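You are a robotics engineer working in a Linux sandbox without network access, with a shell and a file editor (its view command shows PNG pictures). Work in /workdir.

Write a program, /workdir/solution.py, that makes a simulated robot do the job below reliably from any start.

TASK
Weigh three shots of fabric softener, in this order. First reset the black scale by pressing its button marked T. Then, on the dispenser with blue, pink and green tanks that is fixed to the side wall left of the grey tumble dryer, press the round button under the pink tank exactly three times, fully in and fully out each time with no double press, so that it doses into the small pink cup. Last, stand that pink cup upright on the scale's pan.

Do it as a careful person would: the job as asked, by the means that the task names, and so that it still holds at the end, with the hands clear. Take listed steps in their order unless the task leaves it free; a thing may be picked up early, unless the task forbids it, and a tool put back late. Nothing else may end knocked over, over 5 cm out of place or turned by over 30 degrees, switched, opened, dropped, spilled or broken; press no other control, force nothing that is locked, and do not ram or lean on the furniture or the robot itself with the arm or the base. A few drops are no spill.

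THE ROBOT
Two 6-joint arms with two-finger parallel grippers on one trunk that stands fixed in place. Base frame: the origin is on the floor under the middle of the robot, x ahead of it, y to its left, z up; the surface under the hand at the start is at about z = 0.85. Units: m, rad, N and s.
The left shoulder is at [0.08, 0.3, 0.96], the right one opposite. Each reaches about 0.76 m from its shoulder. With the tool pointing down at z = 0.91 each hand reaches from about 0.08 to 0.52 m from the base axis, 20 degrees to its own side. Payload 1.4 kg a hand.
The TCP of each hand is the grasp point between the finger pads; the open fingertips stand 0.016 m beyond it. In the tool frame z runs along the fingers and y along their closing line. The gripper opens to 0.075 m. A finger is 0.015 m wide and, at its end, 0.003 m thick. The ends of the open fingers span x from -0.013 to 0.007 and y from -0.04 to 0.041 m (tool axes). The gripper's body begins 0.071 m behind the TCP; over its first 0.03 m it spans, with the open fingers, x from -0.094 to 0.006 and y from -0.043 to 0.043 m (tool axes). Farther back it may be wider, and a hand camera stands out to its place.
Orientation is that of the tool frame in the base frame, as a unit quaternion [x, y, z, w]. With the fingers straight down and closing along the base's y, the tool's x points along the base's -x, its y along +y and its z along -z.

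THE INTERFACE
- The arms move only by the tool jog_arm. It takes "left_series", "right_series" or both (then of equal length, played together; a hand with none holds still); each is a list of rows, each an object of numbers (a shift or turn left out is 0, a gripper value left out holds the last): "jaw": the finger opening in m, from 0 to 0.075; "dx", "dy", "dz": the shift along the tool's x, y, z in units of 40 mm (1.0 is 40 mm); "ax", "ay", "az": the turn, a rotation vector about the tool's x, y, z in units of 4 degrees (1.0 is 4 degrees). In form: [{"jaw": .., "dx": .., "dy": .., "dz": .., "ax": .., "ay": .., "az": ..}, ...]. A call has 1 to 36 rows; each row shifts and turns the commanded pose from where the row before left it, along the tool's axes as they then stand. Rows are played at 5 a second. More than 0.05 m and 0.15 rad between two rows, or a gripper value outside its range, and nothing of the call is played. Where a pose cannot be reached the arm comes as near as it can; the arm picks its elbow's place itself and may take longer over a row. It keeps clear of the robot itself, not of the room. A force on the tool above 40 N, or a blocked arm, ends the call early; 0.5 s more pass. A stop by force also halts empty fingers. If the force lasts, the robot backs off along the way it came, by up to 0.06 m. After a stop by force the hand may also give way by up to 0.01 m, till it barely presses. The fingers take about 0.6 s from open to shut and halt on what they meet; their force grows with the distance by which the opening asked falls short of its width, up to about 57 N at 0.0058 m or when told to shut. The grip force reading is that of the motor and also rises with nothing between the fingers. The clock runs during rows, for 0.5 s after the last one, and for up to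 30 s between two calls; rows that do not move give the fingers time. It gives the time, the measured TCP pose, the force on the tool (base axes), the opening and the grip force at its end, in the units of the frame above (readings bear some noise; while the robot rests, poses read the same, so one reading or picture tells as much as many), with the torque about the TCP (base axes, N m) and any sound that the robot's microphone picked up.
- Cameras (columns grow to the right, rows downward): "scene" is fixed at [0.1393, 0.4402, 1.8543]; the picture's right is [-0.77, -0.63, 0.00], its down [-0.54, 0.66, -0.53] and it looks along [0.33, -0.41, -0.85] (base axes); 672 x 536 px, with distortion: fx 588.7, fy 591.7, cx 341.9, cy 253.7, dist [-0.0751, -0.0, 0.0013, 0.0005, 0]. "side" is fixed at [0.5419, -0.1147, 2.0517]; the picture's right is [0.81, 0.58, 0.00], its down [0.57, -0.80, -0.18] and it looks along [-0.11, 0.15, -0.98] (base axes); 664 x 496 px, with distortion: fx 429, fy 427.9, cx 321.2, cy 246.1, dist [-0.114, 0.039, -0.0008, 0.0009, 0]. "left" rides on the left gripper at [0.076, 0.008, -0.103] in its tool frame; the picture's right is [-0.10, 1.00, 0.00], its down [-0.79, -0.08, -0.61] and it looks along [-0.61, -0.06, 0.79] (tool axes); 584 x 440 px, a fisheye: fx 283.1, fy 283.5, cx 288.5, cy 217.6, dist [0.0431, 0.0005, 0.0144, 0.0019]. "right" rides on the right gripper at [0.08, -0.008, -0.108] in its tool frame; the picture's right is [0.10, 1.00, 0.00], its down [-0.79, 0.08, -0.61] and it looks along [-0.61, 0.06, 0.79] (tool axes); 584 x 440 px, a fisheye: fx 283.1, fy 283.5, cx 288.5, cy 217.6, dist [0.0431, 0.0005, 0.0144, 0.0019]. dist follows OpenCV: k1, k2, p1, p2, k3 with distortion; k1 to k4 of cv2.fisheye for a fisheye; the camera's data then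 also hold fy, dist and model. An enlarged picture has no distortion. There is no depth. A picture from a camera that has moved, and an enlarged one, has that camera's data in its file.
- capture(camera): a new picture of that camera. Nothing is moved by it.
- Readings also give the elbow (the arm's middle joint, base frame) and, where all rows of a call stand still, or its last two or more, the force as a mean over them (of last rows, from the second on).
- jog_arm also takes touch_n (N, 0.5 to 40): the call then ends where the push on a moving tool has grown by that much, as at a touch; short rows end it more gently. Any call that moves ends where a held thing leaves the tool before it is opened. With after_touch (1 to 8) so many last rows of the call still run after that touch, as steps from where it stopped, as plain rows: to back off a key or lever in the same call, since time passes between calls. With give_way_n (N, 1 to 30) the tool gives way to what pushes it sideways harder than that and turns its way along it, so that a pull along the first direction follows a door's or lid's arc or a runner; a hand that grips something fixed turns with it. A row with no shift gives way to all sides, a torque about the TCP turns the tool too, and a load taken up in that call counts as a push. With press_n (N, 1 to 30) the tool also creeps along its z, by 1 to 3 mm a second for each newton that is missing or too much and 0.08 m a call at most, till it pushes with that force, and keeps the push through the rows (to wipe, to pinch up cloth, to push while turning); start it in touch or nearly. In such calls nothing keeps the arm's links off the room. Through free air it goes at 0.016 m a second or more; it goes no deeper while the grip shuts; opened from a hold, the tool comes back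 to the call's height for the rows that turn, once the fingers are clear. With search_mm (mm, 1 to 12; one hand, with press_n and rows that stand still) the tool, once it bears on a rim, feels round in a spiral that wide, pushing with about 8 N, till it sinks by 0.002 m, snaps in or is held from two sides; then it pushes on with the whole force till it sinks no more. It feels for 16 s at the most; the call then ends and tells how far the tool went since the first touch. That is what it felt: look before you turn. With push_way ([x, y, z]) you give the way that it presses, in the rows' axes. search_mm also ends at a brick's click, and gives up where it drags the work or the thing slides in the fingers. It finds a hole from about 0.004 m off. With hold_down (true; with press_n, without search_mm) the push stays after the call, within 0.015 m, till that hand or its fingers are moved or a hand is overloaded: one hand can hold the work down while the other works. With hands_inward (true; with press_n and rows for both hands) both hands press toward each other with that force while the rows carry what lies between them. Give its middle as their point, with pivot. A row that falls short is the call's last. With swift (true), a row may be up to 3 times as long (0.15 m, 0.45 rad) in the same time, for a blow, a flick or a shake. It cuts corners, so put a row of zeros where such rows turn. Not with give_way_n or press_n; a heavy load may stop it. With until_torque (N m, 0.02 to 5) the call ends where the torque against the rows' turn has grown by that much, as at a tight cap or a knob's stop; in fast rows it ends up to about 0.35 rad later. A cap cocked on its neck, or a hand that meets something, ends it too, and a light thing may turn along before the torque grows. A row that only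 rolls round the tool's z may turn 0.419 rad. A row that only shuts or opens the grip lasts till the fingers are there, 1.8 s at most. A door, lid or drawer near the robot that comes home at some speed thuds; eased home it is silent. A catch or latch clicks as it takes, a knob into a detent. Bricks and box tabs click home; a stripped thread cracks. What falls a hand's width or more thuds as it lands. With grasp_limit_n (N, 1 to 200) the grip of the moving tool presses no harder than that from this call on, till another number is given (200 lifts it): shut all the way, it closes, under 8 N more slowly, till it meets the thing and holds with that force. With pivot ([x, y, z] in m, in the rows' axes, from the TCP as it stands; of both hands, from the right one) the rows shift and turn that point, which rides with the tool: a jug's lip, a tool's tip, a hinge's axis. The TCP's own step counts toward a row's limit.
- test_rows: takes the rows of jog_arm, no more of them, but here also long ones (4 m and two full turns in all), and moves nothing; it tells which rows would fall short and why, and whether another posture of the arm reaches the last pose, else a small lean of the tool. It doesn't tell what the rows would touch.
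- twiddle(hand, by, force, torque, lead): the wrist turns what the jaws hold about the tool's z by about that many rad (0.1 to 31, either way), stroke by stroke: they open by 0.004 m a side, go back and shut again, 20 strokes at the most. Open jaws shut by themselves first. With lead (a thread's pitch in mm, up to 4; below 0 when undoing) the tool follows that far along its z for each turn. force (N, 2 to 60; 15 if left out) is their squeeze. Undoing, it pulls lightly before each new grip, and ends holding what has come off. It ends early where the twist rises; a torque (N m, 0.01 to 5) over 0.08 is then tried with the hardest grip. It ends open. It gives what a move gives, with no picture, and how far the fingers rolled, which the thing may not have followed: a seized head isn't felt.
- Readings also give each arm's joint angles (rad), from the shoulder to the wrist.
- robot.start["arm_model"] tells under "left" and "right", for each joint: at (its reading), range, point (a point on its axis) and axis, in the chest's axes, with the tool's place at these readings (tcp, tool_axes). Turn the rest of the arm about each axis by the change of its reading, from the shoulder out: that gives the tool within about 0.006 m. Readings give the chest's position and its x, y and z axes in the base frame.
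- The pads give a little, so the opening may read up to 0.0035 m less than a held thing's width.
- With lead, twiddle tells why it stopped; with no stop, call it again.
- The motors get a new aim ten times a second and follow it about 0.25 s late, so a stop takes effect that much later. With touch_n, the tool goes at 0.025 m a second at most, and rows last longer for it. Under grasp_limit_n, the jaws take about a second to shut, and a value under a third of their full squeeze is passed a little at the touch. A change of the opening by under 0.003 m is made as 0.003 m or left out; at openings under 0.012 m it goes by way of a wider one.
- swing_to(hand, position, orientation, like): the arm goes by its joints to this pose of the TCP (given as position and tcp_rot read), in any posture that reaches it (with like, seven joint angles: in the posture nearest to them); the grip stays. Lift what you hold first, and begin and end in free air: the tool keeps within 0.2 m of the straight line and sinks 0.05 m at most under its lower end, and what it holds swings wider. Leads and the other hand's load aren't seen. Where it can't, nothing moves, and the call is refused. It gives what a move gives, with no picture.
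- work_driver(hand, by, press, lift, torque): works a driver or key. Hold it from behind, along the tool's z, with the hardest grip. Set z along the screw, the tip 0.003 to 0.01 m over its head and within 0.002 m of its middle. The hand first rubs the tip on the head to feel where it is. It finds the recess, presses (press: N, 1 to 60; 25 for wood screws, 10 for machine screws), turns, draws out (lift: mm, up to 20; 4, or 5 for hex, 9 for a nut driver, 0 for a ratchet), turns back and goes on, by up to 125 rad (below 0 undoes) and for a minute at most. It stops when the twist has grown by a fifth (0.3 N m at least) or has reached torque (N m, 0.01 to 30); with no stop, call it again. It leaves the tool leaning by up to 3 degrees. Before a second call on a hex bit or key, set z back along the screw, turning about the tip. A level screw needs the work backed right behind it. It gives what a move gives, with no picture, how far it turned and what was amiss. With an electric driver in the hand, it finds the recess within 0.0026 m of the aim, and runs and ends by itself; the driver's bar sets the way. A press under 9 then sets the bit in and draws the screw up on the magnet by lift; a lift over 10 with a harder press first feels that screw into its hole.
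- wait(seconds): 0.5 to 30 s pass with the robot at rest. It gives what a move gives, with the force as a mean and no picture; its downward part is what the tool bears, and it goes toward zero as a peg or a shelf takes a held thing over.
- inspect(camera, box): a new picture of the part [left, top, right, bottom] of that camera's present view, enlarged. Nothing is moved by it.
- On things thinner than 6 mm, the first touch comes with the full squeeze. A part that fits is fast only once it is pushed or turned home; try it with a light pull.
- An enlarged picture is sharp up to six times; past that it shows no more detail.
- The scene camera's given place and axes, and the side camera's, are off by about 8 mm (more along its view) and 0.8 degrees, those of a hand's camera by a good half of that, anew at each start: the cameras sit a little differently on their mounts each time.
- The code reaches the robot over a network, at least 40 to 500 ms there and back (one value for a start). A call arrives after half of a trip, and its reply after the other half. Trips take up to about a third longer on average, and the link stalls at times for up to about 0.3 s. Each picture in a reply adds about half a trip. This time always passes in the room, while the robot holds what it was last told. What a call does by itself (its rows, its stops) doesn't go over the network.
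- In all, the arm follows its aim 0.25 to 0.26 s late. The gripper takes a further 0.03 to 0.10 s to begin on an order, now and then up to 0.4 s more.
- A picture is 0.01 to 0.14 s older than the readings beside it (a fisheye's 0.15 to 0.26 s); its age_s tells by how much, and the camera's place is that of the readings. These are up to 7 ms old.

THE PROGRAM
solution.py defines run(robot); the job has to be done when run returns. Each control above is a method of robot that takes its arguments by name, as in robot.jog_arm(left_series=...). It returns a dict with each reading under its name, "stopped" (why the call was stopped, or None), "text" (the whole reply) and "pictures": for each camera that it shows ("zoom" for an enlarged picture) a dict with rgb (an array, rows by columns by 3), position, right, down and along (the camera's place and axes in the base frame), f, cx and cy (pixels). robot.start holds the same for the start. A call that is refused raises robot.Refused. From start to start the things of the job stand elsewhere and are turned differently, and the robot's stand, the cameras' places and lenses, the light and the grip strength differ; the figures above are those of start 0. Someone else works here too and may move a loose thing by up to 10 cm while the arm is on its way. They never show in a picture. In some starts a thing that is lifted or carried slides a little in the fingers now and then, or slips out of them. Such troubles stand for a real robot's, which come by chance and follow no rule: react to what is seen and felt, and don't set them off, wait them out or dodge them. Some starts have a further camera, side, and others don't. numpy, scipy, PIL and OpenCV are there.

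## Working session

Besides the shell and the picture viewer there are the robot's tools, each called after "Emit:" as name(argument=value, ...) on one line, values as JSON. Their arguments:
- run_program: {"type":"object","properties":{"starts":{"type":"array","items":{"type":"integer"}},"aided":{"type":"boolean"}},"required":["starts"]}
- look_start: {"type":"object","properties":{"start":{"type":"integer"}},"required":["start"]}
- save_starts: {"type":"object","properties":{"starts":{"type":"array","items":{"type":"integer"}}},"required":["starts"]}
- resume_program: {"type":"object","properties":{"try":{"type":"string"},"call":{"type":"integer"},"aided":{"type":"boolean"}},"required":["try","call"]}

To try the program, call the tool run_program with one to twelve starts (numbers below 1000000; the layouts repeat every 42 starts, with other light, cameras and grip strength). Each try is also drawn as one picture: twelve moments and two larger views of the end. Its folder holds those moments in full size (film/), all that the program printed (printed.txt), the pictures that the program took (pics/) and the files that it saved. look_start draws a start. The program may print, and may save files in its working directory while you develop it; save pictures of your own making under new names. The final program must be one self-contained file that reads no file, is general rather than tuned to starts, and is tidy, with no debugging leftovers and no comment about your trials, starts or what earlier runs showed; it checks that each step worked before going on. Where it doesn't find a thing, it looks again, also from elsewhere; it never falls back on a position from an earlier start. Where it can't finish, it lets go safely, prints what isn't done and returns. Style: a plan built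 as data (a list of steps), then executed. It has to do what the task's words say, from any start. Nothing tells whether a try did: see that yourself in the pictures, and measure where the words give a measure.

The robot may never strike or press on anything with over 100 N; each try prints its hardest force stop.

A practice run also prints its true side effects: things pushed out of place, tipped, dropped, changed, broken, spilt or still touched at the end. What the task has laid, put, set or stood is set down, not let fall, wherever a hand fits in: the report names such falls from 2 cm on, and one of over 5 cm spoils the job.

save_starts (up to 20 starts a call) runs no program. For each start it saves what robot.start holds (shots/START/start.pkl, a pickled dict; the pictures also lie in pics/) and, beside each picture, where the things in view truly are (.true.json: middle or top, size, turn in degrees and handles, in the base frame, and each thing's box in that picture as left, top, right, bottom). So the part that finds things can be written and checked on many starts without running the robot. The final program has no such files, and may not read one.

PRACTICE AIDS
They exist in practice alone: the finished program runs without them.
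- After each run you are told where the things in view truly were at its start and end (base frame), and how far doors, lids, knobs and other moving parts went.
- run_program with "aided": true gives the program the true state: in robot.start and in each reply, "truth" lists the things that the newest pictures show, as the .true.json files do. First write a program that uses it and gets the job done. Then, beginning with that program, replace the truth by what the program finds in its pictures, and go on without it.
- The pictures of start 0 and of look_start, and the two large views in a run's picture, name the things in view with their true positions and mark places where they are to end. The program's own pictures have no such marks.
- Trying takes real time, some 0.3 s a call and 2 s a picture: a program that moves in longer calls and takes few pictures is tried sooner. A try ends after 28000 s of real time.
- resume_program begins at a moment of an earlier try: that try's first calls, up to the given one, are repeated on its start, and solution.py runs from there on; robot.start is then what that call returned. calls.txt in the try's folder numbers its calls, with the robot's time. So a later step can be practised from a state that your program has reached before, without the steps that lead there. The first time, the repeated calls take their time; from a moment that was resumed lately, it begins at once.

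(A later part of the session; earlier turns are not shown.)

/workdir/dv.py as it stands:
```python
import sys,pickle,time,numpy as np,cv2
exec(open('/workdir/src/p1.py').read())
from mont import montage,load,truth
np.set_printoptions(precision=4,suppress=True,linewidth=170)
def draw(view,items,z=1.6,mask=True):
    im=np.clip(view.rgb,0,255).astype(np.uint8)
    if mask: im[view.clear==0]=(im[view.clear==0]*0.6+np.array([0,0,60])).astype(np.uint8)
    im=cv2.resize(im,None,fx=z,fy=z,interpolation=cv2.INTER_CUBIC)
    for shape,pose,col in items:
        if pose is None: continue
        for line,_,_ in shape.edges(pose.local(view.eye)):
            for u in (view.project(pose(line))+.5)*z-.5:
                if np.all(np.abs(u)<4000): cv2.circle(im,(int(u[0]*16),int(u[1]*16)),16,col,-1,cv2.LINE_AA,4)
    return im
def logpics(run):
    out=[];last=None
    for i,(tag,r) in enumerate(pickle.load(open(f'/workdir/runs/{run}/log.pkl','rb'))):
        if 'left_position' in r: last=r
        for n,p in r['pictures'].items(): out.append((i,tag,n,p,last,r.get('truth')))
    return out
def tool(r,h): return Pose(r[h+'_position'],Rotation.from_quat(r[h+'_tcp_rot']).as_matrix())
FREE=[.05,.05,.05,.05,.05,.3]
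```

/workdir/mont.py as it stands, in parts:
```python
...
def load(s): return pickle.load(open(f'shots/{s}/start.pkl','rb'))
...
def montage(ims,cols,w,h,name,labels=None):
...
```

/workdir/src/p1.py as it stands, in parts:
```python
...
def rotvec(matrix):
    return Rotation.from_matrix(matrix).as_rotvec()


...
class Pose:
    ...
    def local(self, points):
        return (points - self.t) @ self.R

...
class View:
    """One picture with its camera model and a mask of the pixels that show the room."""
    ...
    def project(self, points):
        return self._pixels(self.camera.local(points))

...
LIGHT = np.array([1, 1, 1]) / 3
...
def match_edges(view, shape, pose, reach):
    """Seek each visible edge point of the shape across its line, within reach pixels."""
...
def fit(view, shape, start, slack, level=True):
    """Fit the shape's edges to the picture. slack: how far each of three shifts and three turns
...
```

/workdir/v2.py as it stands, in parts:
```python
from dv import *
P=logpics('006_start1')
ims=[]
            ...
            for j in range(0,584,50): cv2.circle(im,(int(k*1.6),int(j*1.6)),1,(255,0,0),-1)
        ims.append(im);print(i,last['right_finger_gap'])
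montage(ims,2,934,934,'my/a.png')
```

View /workdir/my/a.png

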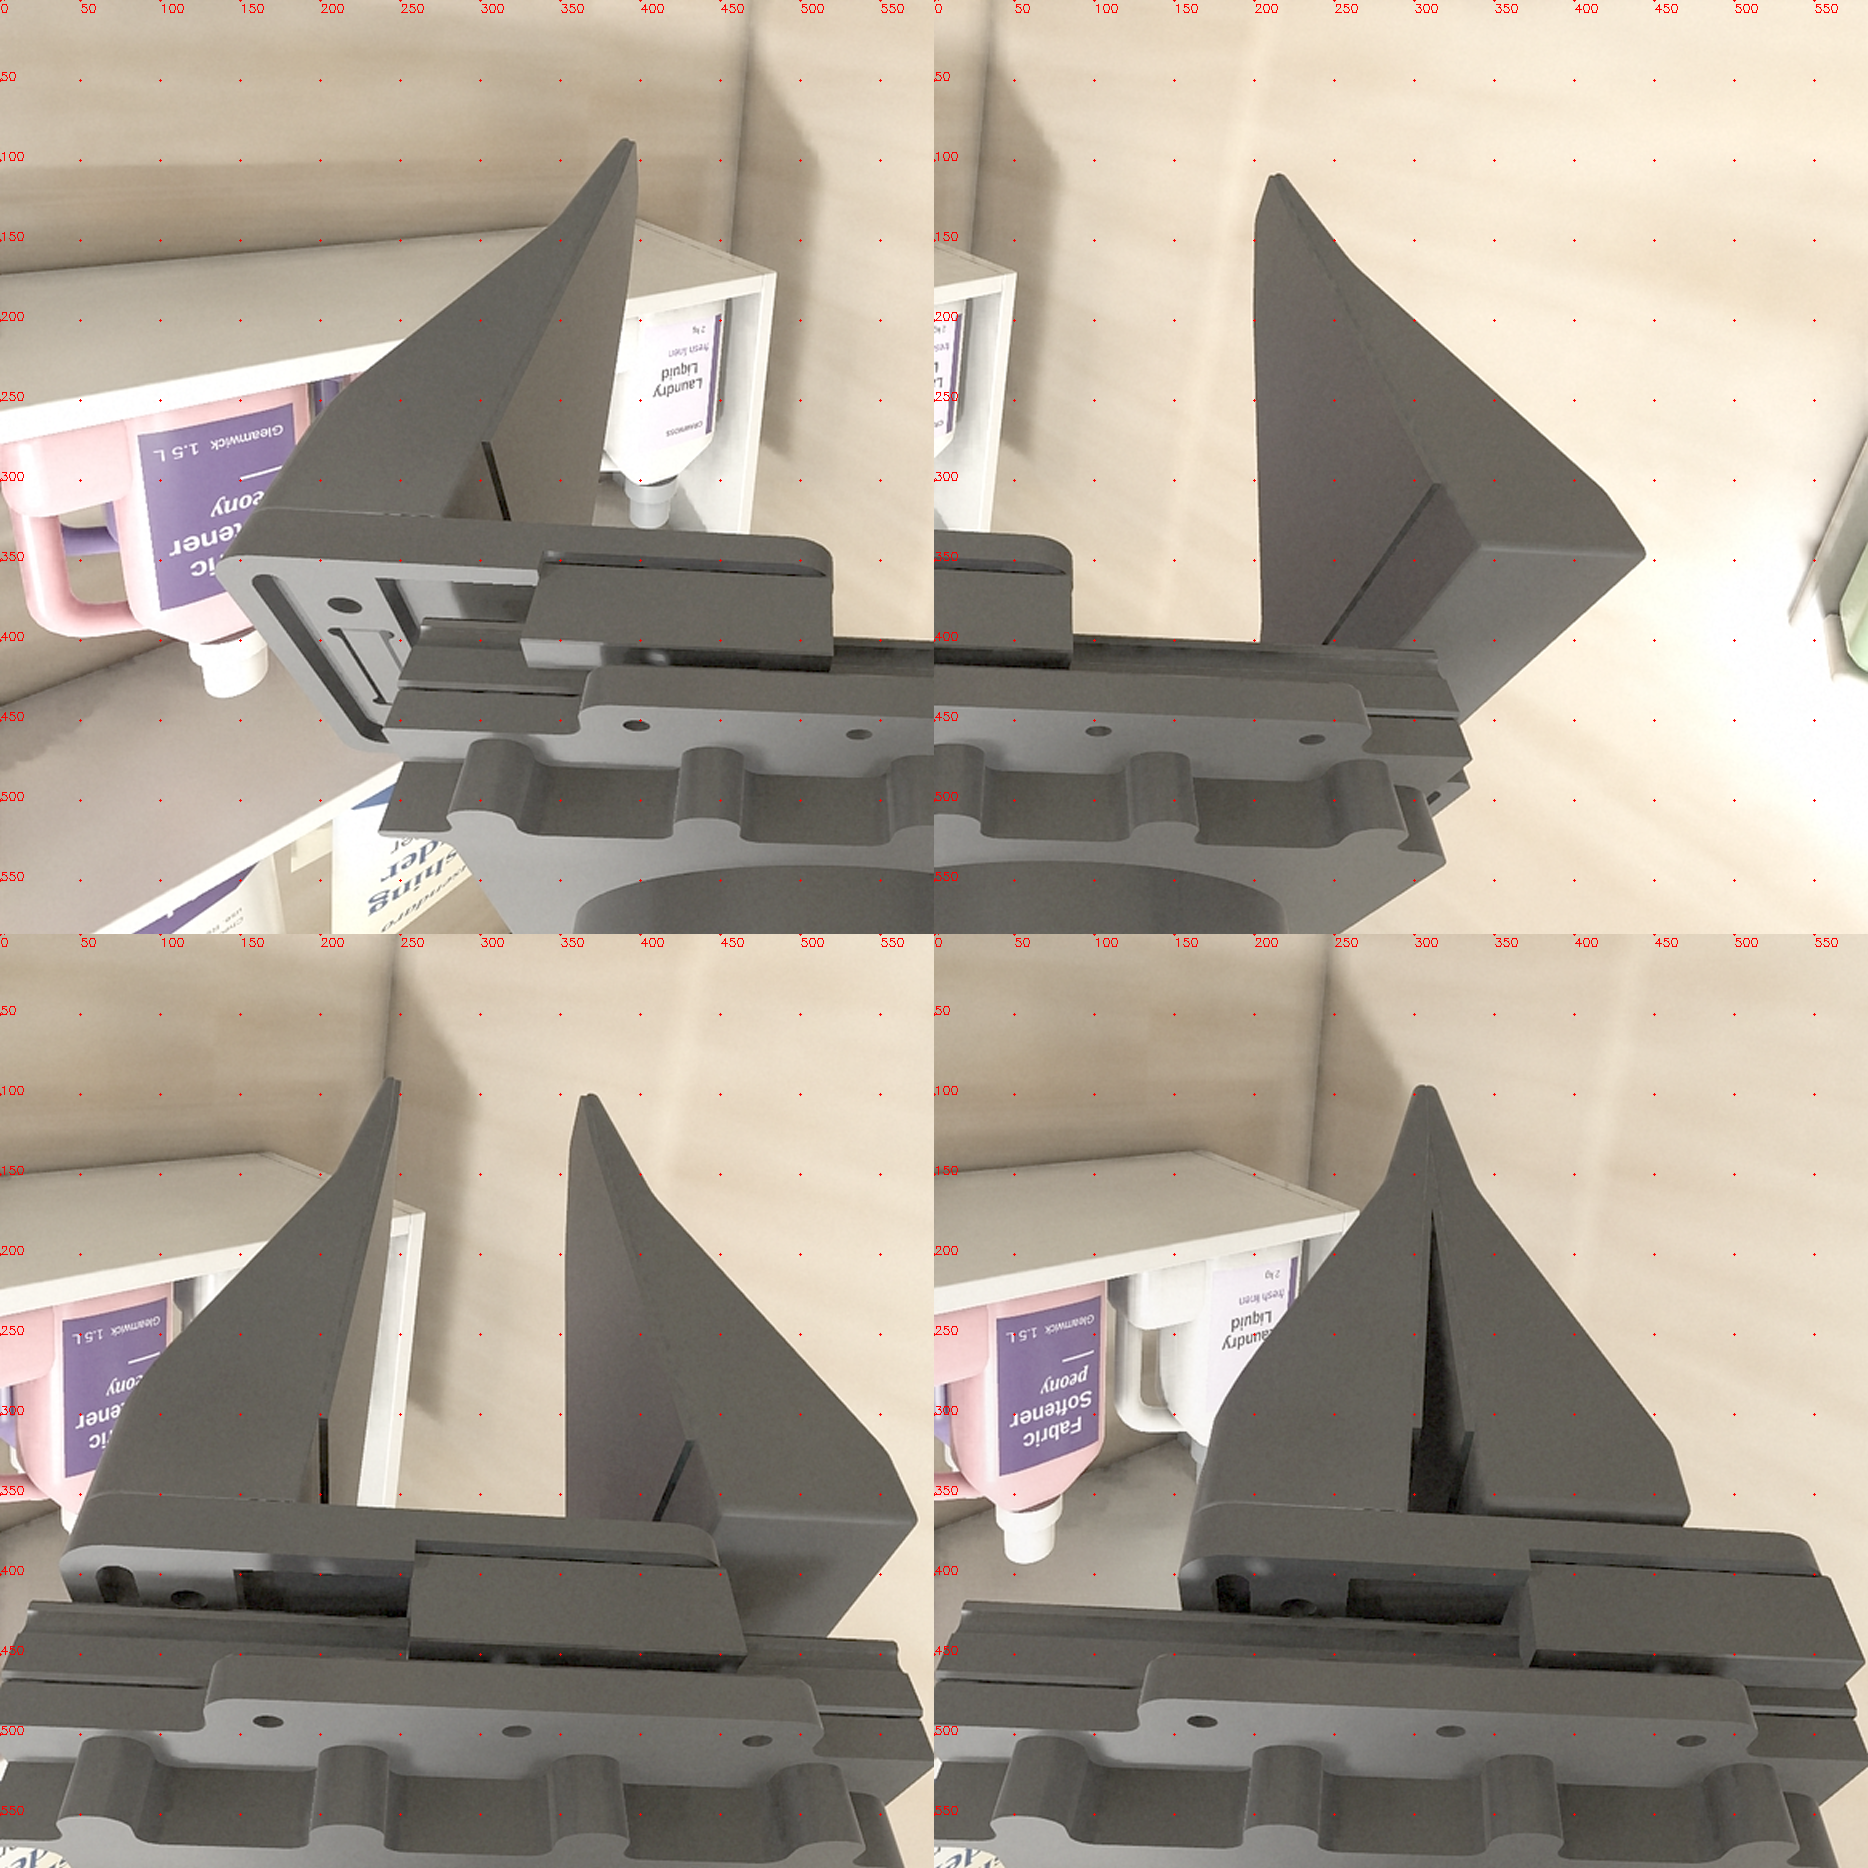

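```bash
cd /workdir; cat > v3.py <<'EOF'
from dv import *
P={p[0]:p for p in logpics('006_start1')}
V={i:(View(P[i][3]),tool(P[i][4],'right'),P[i][4]['right_finger_gap']) for i in (12,13,16,19)}
obs={'A':[(12,-1,389,87),(13,1,218,109),(16,-1,242,90),(16,1,372,100),(19,-1,302,95),(19,1,313,96)],
'I':[(12,-1,397,88),(13,1,210,110),(16,-1,250,92),(16,1,363,102)],
'C':[(12,-1,398,118),(13,1,201,137),(16,1,356,132)],
'K':[(12,-1,348,140),(13,1,261,163),(16,-1,210,149),(16,1,409,163),(19,-1,282,156),(19,1,338,157)],
'S':[(12,-1,200,258),(13,1,417,305),(16,-1,86,277),(16,1,556,325),(19,-1,176,302),(19,1,461,321)],
'B':[(13,1,444,345),(16,1,573,366),(19,1,472,360)]}
def res(x):
    out=[]
    for k,(n,o) in enumerate(obs.items()):
        q=x[3*k:3*k+3]
        for i,s,u,v in o:
            w,T,g=V[i];out+=list(w.project(T([q[0],s*(q[1]+g/2)+x[-1],q[2]]))-[u,v])
    return np.array(out)
r=least_squares(res,np.zeros(19));print(dict(zip(obs,r.x[:-1].reshape(-1,3))),r.x[-1]);print(r.fun.round(1))
class F:
    def __init__(s,q,g,side=(1,-1)): s.q=q;s.g=g;s.side=side
    def edges(s,eye):
        out=[]
        for sg in s.side:
            A,I,C,K,S,D=(s.q[:18].reshape(6,3)+[0,s.g/2,0])*[1,sg,1]+[0,s.q[18],0]
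            mid=(K+C+A)/3
            L=[(A,K,12,(K+I)/2-[0,sg*.003,0]),(K,S,16,K-[0,sg*.02,0.02])]
            if s.g>0.025: L+=[(I,C,5,A+[0,sg*.01,0]),(C,D,16,C+[0,sg*.02,0])]
            for a,b,n,inner in L: out.append((a+np.linspace(.1,.9,n)[:,None]*(b-a),inner,-LIGHT))
        return out
q=np.r_[r.x[:15],-0.03,0.002,-0.04,r.x[-1]]
q0=q.copy()
for reach in (14,10,6,4,3,3):
    M={}
    for i,(w,T,g) in V.items():
        sh=F(q,g,{12:(-1,),13:(1,)}.get(i,(1,-1)))
        allp=np.vstack([e[0] for e in sh.edges(None)])
        pts,found,nor,st=match_edges(w,sh,T,reach)
        idx=[np.argmin(np.linalg.norm(allp-p,axis=1)) for p in pts]
        M[i]=(sh,idx,found,nor,st)
    def res2(q):
        out=[]
        for i,(sh,idx,found,nor,st) in M.items():
            w,T,g=V[i];allp=np.vstack([e[0] for e in F(q,g,sh.side).edges(None)])[idx]
            out+=list(((w.project(T(allp))-found)*nor).sum(1)*(st>12))
        return np.r_[out,(q-q0)/np.r_[[0.0005]*9,[0.003]*6,0.002,0.01,0.02,0.003]]
    r=least_squares(res2,q,loss='soft_l1');q=r.x;print(reach,np.median(np.abs(r.fun)),np.std(r.fun))
print(q[:18].reshape(6,3),q[18])
montage([draw(w,[(F(q,g),T,(0,255,0))]) for w,T,g in V.values()],2,700,700,'my/a.png')
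qq=q.copy();qq[18]=0
ims=[];D={'left':[],'right':[]}
for s in range(32):
    S=load(s)
    for h in ('left','right'):
        w=View(S['pictures'][h]);T=tool(S,h);sh=F(qq,S[h+'_finger_gap'])
        pf,ag=fit(w,sh,T,[.006]*3+[.0005]*3,level=False)
        pf,ag=fit(w,sh,pf,[.006]*3+[.0005]*3,level=False)
        print(s,h,round(ag,2),T.local(pf.t)*1000,T.local(w.eye)*1000,pf.local(w.eye)*1000)
        if ag>.7: D[h].append(np.r_[T.local(pf.t),T.local(w.eye),pf.local(w.eye)])
        if s<6: ims.append(draw(w,[(sh,T,(255,0,0)),(sh,pf,(0,255,0))]))
for h in D: print(h,len(D[h]),np.mean(D[h],0)*1000,np.std(D[h],0)*1000)
montage(ims,4,490,370,'my/b.png')
EOF
python3 v3.py
```

```text
{'A': array([0.0099, 0.0021, 0.0146]), 'I': array([0.0077, 0.0007, 0.0174]), 'C': array([-0.0029,  0.0007,  0.0176]), 'K': array([ 0.0092,  0.0072, -0.0116]), 'S': array([ 0.0102,  0.0235, -0.0535]), 'B': array([ 0.0108,  0.0227, -0.0627])} 0.0035198881737232447
[ 1.9 -0.4  0.4 -0.2  2.7 -0.2 -0.2  0.4 -0.7  0.3  3.6  0.6  0.7  0.8 -0.2 -0.3  0.1  0.1  1.  -0.4  1.3 -0.2 -0.1 -0.2  1.3  0.5  2.  -1.5  0.8  1.9  4.4 -0.6 -1.4
  0.2 -1.2 -1.5  5.3  2.4 -7.6  6.7 -0.1 -2.4 -2.6 13.  -7.1 -7.4  2.2 -4.9  0.7 -6.6  1.7 -0.6 -3.5 -1.3  2.   1.8]
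14 0.8329437472906083 1.4986508809565333
10 0.8161567613044971 1.5588700746209516
6 0.8086310461177866 1.3924609840996252
4 0.7480322429498667 1.1956093786033613
3 0.7272498429145796 1.1373295695284629
3 0.7110852363999354 1.1439505690861915
[[ 0.0107  0.0019  0.0145]
 [ 0.0077  0.0005  0.017 ]
 [-0.0029  0.0002  0.0159]
 [ 0.0108  0.0067 -0.0133]
 [ 0.0103  0.0236 -0.0535]
 [-0.0302  0.0005 -0.0187]] 0.002899970072298675
0 left 0.38 [-4.5147 -4.0998 -2.8156] [  74.6924    5.8772 -103.8867] [  79.2063    9.9768 -101.0718]
0 right 0.74 [-3.3089  0.0961  0.8543] [  79.9181   -6.3969 -106.9326] [  83.2268   -6.4954 -107.7869]
1 left 0.63 [-1.9402 -2.308  -2.5671] [  81.8843    7.8176 -107.9472] [  83.821    10.1234 -105.383 ]
1 right 0.94 [-1.0864  3.1639 -0.0516] [  78.5517   -8.6543 -107.4488] [  79.6397  -11.8182 -107.3961]
2 left 0.63 [-1.8785 -2.0626 -4.9558] [  79.5554    5.8269 -108.343 ] [  81.4322    7.8882 -103.3885]
2 right 0.79 [-6.795  -1.9487 -1.4362] [  78.4992   -6.3844 -107.4123] [  85.2923   -4.4366 -105.9776]
3 left 0.62 [-0.3693  3.0814  1.3661] [  81.5401    8.9788 -108.2905] [  81.9077    5.8957 -109.658 ]
3 right 0.61 [-1.9583 -1.9451 -2.3402] [  79.6788   -9.1058 -107.1788] [  81.6347   -7.1604 -104.8406]
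4 left 0.76 [-8.0255 -0.8497  4.9156] [  79.256     6.0326 -107.9487] [  87.2779    6.8786 -112.8673]
4 right 0.73 [-4.0419 -3.1656 -5.2283] [  79.5271   -6.3856 -107.3043] [  83.5688   -3.2226 -102.0761]
5 left 0.78 [-5.3799  3.0681  3.3165] [  80.7179    9.2337 -107.8445] [  86.0982    6.1657 -111.1608]
5 right 0.96 [ 7.5597  2.0806 -4.6988] [  80.1521   -8.7653 -107.6479] [  72.5935  -10.844  -102.9485]
6 left 0.43 [  5.1919  -1.8317 -14.8932] [  81.2044    9.6432 -108.1047] [ 76.0118  11.4749 -93.212 ]
6 right 0.84 [ 1.5487 -4.7667  0.5561] [  79.9761   -9.0449 -107.6053] [  78.4289   -4.2785 -108.1603]
7 left 0.64 [-4.6383  3.9239  4.3235] [  80.6196    9.5548 -108.2249] [  85.2571    5.6309 -112.5491]
7 right 0.74 [ 4.3284 -2.3897 -5.3281] [  80.4298   -9.0072 -107.5677] [  76.0992   -6.6135 -102.2416]
8 left 0.63 [-1.234  -6.3362 -3.9824] [  78.4948    5.8924 -108.3233] [  79.7265   12.2242 -104.3431]
8 right 0.76 [-2.3818  0.541  -1.1416] [  79.8249   -6.49   -107.4557] [  82.2066   -7.0339 -106.314 ]
9 left 0.64 [-3.69   -4.0573 -0.0228] [  80.3657    5.5087 -108.1765] [  84.0555    9.5688 -108.1536]
9 right 0.83 [-5.4931 -1.7271  4.4621] [  78.7576   -7.3133 -107.3275] [  84.2524   -5.5856 -111.7884]
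10 left 0.82 [-2.0504 -0.7709  3.0807] [  81.885     7.6403 -108.4246] [  83.9357    8.4111 -111.5051]
10 right 0.72 [-0.9618 -0.4564 -3.6548] [  78.7339   -8.6312 -107.6492] [  79.6979   -8.1732 -103.9929]
11 left 0.67 [-7.1176  4.6439  0.1643] [  80.6315    9.7996 -108.0267] [  87.747     5.1554 -108.1928]
11 right 0.73 [ 3.0366 -7.2721 -0.4414] [  80.4691   -9.0344 -107.6015] [  77.4347   -1.7659 -107.1584]
12 left 0.64 [-4.6509 -3.8143  3.8742] [  81.1677    7.5515 -108.2728] [  85.819    11.3688 -112.1463]
12 right 0.92 [ 5.8595  0.3828 -5.5541] [  79.0392   -8.2676 -107.3297] [  73.1794   -8.6432 -101.7764]
13 left 0.82 [ 7.1702 -4.8199 -1.7538] [  81.2245    6.7418 -107.3353] [  74.054    11.5665 -105.5812]
13 right 0.87 [-0.5758  0.4612 -5.9906] [  78.6144   -7.6456 -107.5984] [  79.1866   -8.0997 -101.6111]
14 left 0.69 [-10.9181  -2.2921  14.663 ] [  76.337     5.8561 -103.9241] [  87.2534    8.1472 -118.5885]
14 right 0.82 [-7.9533  3.5936  3.3944] [  79.5135   -6.9298 -107.5108] [  87.4702  -10.5293 -110.9019]
15 left 0.76 [-5.3597  1.9265 -1.2354] [  78.0802    7.7362 -108.284 ] [  83.4396    5.8087 -107.0488]
15 right 1.0 [-0.8252  4.2907  1.2096] [  80.4729   -6.8342 -107.391 ] [  81.2988  -11.1331 -108.5992]
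16 left 0.72 [-6.8328  3.2375 -1.1575] [  81.1452    9.0015 -108.1832] [  87.9804    5.7656 -107.0237]
16 right 0.68 [-6.5678  0.4643  7.3649] [  79.3822   -8.9188 -107.3463] [  85.9504   -9.3829 -114.7109]
17 left 0.7 [-0.3173  3.0116 -6.9785] [  81.3985    7.8218 -108.1804] [  81.7166    4.8111 -101.2012]
17 right 0.9 [ -0.0683   1.2643 -11.4907] [  78.9699   -8.4452 -107.668 ] [ 79.0359  -9.7118 -96.1788]
18 left 0.64 [-4.4571  1.2717  3.6131] [  81.2561    9.7439 -107.5329] [  85.7113    8.4698 -111.1476]
18 right 0.71 [-0.4236 -2.7942  0.2872] [  80.2711   -9.6578 -107.3481] [  80.6967   -6.8666 -107.6336]
19 left 0.6 [-3.0918 -1.862   3.7079] [  80.9308    7.1671 -107.9084] [  84.0198    9.0271 -111.6185]
19 right 0.79 [-2.851   4.3549  3.6239] [  78.7224   -8.2112 -107.4248] [  81.5733  -12.5659 -111.0488]
20 left 0.67 [-2.8565 -1.0353  9.5402] [  81.1725    6.111  -108.1283] [  84.027     7.1456 -117.6699]
20 right 0.93 [2.5102 1.8575 0.5384] [  78.3299   -7.7457 -107.3402] [  75.8198   -9.5971 -107.8791]
21 left 0.72 [-6.99    0.3661  6.3034] [  78.221     7.968  -107.8827] [  85.2085    7.6    -114.1882]
21 right 0.7 [-1.8718 -6.368   7.2787] [  81.1075   -6.9317 -107.3387] [  82.9801   -0.5683 -114.6168]
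22 left 0.76 [-10.8758   1.6399   5.4924] [  81.914     7.0063 -108.3248] [  92.7902    5.3671 -113.8169]
22 right 0.59 [ 1.5228  0.3214 -6.6033] [  78.5863   -8.5594 -107.4482] [  77.0617   -8.8809 -100.8462]
23 left 0.66 [-7.0873 -1.4825  0.8949] [  77.3153    7.2703 -108.2735] [  84.4025    8.7524 -109.1685]
23 right 0.77 [-5.2854  1.0287  3.9274] [  80.8815   -6.6533 -107.4855] [  86.1703   -7.6882 -111.4098]
24 left 0.62 [-2.3869  2.4735 -7.9062] [  77.7322    8.182  -108.2071] [  80.116     5.7058 -100.3037]
24 right 0.86 [-2.0725  3.6525  3.3332] [  81.2114   -6.8414 -107.5981] [  83.2798  -10.4924 -110.9346]
25 left 0.73 [ 0.9011 -0.2918 -0.6499] [  81.0191    6.7189 -108.2053] [  80.1173    7.0066 -107.5561]
25 right 0.77 [-7.4045 -1.6501  2.7889] [  78.6176   -7.958  -107.5269] [  86.0211   -6.3042 -110.3168]
26 left 0.73 [ 9.595   4.2187 -9.2255] [  81.1053    9.523  -108.169 ] [ 71.51     5.3038 -98.9438]
26 right 0.8 [ 0.5294  2.6045 -7.1872] [  79.7976   -9.1044 -107.3884] [  79.2682  -11.702  -100.202 ]
27 left 0.67 [-2.6025 -3.6984 -5.1615] [  77.5137    7.5655 -108.0805] [  80.1177   11.2652 -102.9177]
27 right 0.77 [-11.8934   1.9672   8.2095] [  80.5117   -6.7211 -107.3218] [  92.4055   -8.6863 -115.5312]
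28 left 0.51 [-0.9476 -2.2067 -0.403 ] [  79.0929    9.9824 -108.1764] [  80.0387   12.1884 -107.7749]
28 right 0.72 [-2.78   -0.964  -0.7821] [  80.8671   -8.136  -107.6126] [  83.6471   -7.1736 -106.8303]
29 left 0.66 [ 0.2961 -0.1599 -0.8774] [  81.1001    8.1224 -108.0774] [  80.8017    8.2789 -107.202 ]
29 right 0.82 [-0.185  -7.6188 -8.6935] [  79.0038   -8.6426 -107.5498] [ 79.1835  -1.0235 -98.8606]
30 left 0.81 [-0.3447 -3.3004 -0.7447] [  81.3895    6.6937 -108.3142] [  81.7325    9.9932 -107.571 ]
30 right 0.6 [ 0.4645  0.1671 -9.7814] [  78.293    -7.8214 -107.441 ] [ 77.8265  -7.9883 -97.6611]
31 left 0.08 [-3.9324  2.2788 -1.5119] [  79.0056    6.373  -108.1791] [  82.938     4.0943 -106.6671]
31 right 1.0 [-2.576  -1.0703 -6.1404] [  79.3034   -6.8066 -107.6265] [  81.8742   -5.7339 -101.4904]
left 12 [  -2.3758    0.6196    0.1136   80.613     7.6765 -108.0914   82.9884    7.0565 -108.2053] [5.8941 2.6491 4.6109 1.2775 1.0649 0.2864 5.6133 1.9603 4.6   ]
right 28 [  -1.6236   -0.3876   -0.977    79.6455   -7.7728 -107.4647   81.269    -7.3852 -106.4879] [4.1619 3.2772 4.7601 0.8751 1.008  0.1561 4.227  3.2106 4.7054]
```

```bash
cd /workdir; cat > v4.py <<'EOF'
from dv import *
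for run in ('005_start0','006_start1'):
  for i,tag,n,p,last,tr in logpics(run):
    if n in('left','right'):
        w=View(p);T=tool(last,n);print(run,i,n,T.local(w.eye)*1000,np.degrees(rotvec(T.R.T@w.camera.R)),p.get('age_s'))
S=load(1)
for n in ('left','right'):
    w=View(S['pictures'][n]);T=tool(S,n);print(n,T.local(w.eye)*1000,np.degrees(rotvec(T.R.T@w.camera.R)))
print(S['pictures']['left'].keys(),S.keys())
EOF
python3 v4.py
```

```text
005_start0 44 left [  76.1082    5.2046 -102.9077] [-28.4226 -31.2811  91.7307] 0.221
005_start0 49 left [  76.1682    5.745  -102.2597] [-28.5239 -31.2455  91.732 ] 0.204
005_start0 52 left [  76.2056    5.1641 -102.999 ] [-28.4813 -31.3425  91.6776] 0.215
005_start0 54 left [  76.0914    5.1093 -102.8172] [-28.3919 -31.2414  91.7158] 0.214
005_start0 58 left [  76.1733    4.9607 -102.915 ] [-28.4843 -31.2877  91.7254] 0.226
005_start0 61 left [  76.1351    5.4274 -103.1467] [-28.3839 -31.4072  91.762 ] 0.211
005_start0 66 left [  75.8487    8.0845 -101.2661] [-28.4009 -31.4494  91.6823] 0.2
005_start0 67 right [  80.3589   -6.631  -108.0303] [-30.4279 -27.72    80.9732] 0.233
005_start0 82 left [  75.6693    8.029  -101.3937] [-28.4515 -31.343   91.7107] 0.214
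005_start0 83 right [  80.5577   -6.6631 -107.8801] [-30.5189 -27.7656  80.9664] 0.237
005_start0 86 left [  75.6923    8.1285 -101.3376] [-28.3425 -31.3881  91.6542] 0.206
005_start0 90 right [  79.9918   -6.0522 -107.2578] [-30.4967 -27.6904  80.9903] 0.244
005_start0 95 right [  80.3955   -6.563  -107.425 ] [-30.5555 -27.7354  81.0497] 0.22
005_start0 99 right [  80.3795   -6.1634 -107.5613] [-30.4532 -27.8198  81.0348] 0.219
005_start0 101 right [  80.128    -6.3995 -107.5135] [-30.5098 -27.7788  80.963 ] 0.225
005_start0 102 left [  75.4656    6.34   -101.5759] [-28.4932 -31.3123  91.6367] 0.204
005_start0 104 right [  79.841    -6.1637 -107.4214] [-30.4484 -27.7676  81.0565] 0.24
005_start0 105 left [  75.4544    6.246  -101.5439] [-28.4907 -31.303   91.6422] 0.209
005_start0 108 right [  80.1206   -6.2625 -107.3479] [-30.5226 -27.777   81.0225] 0.232
005_start0 122 right [  80.1935   -6.2232 -107.4302] [-30.4958 -27.7049  81.0331] 0.242
005_start0 126 right [  79.9478   -6.2752 -107.1084] [-30.4396 -27.7485  81.0886] 0.215
006_start1 3 right [  79.2179   -9.1437 -107.1706] [-30.6977 -27.8101  81.1314] 0.221
006_start1 7 right [  79.3704   -8.8474 -107.1651] [-30.6331 -27.7432  81.0668] 0.223
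006_start1 11 right [  79.6682   -8.9324 -106.8982] [-30.6783 -27.7851  81.2494] 0.216
006_start1 15 right [  79.9191   -8.9    -106.9759] [-30.6961 -27.8147  81.2039] 0.201
006_start1 18 right [  80.0701   -8.9166 -106.7239] [-30.6739 -27.8567  81.0986] 0.203
006_start1 23 left [  80.2936    8.7347 -109.5566] [-28.5017 -31.5409  91.7577] 0.181
006_start1 27 left [  80.6155    8.6431 -109.6881] [-28.6718 -31.4168  91.7835] 0.171
006_start1 31 left [  80.0485    8.513  -109.6931] [-28.5169 -31.4609  91.7696] 0.185
006_start1 36 right [  80.214    -9.3198 -108.154 ] [-30.5858 -27.7903  81.0385] 0.209
left [  81.8843    7.8176 -107.9472] [-28.6222 -31.313   91.7577]
right [  78.5517   -8.6543 -107.4488] [-30.6372 -27.7714  81.1081]
dict_keys(['position', 'right', 'down', 'along', 'f', 'cx', 'cy', 'fy', 'dist', 'model', 'age_s', 'rgb']) dict_keys(['stopped', 'text', 'clock', 'left_position', 'left_tcp_rot', 'left_wrist_force', 'left_wrist_torque', 'left_finger_gap', 'left_gripper_force', 'left_joint angles', 'left_elbow', 'right_position', 'right_tcp_rot', 'right_wrist_force', 'right_wrist_torque', 'right_finger_gap', 'right_gripper_force', 'right_joint angles', 'right_elbow', 'chest position', 'chest axes', 'pictures', 'arm_model'])
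```

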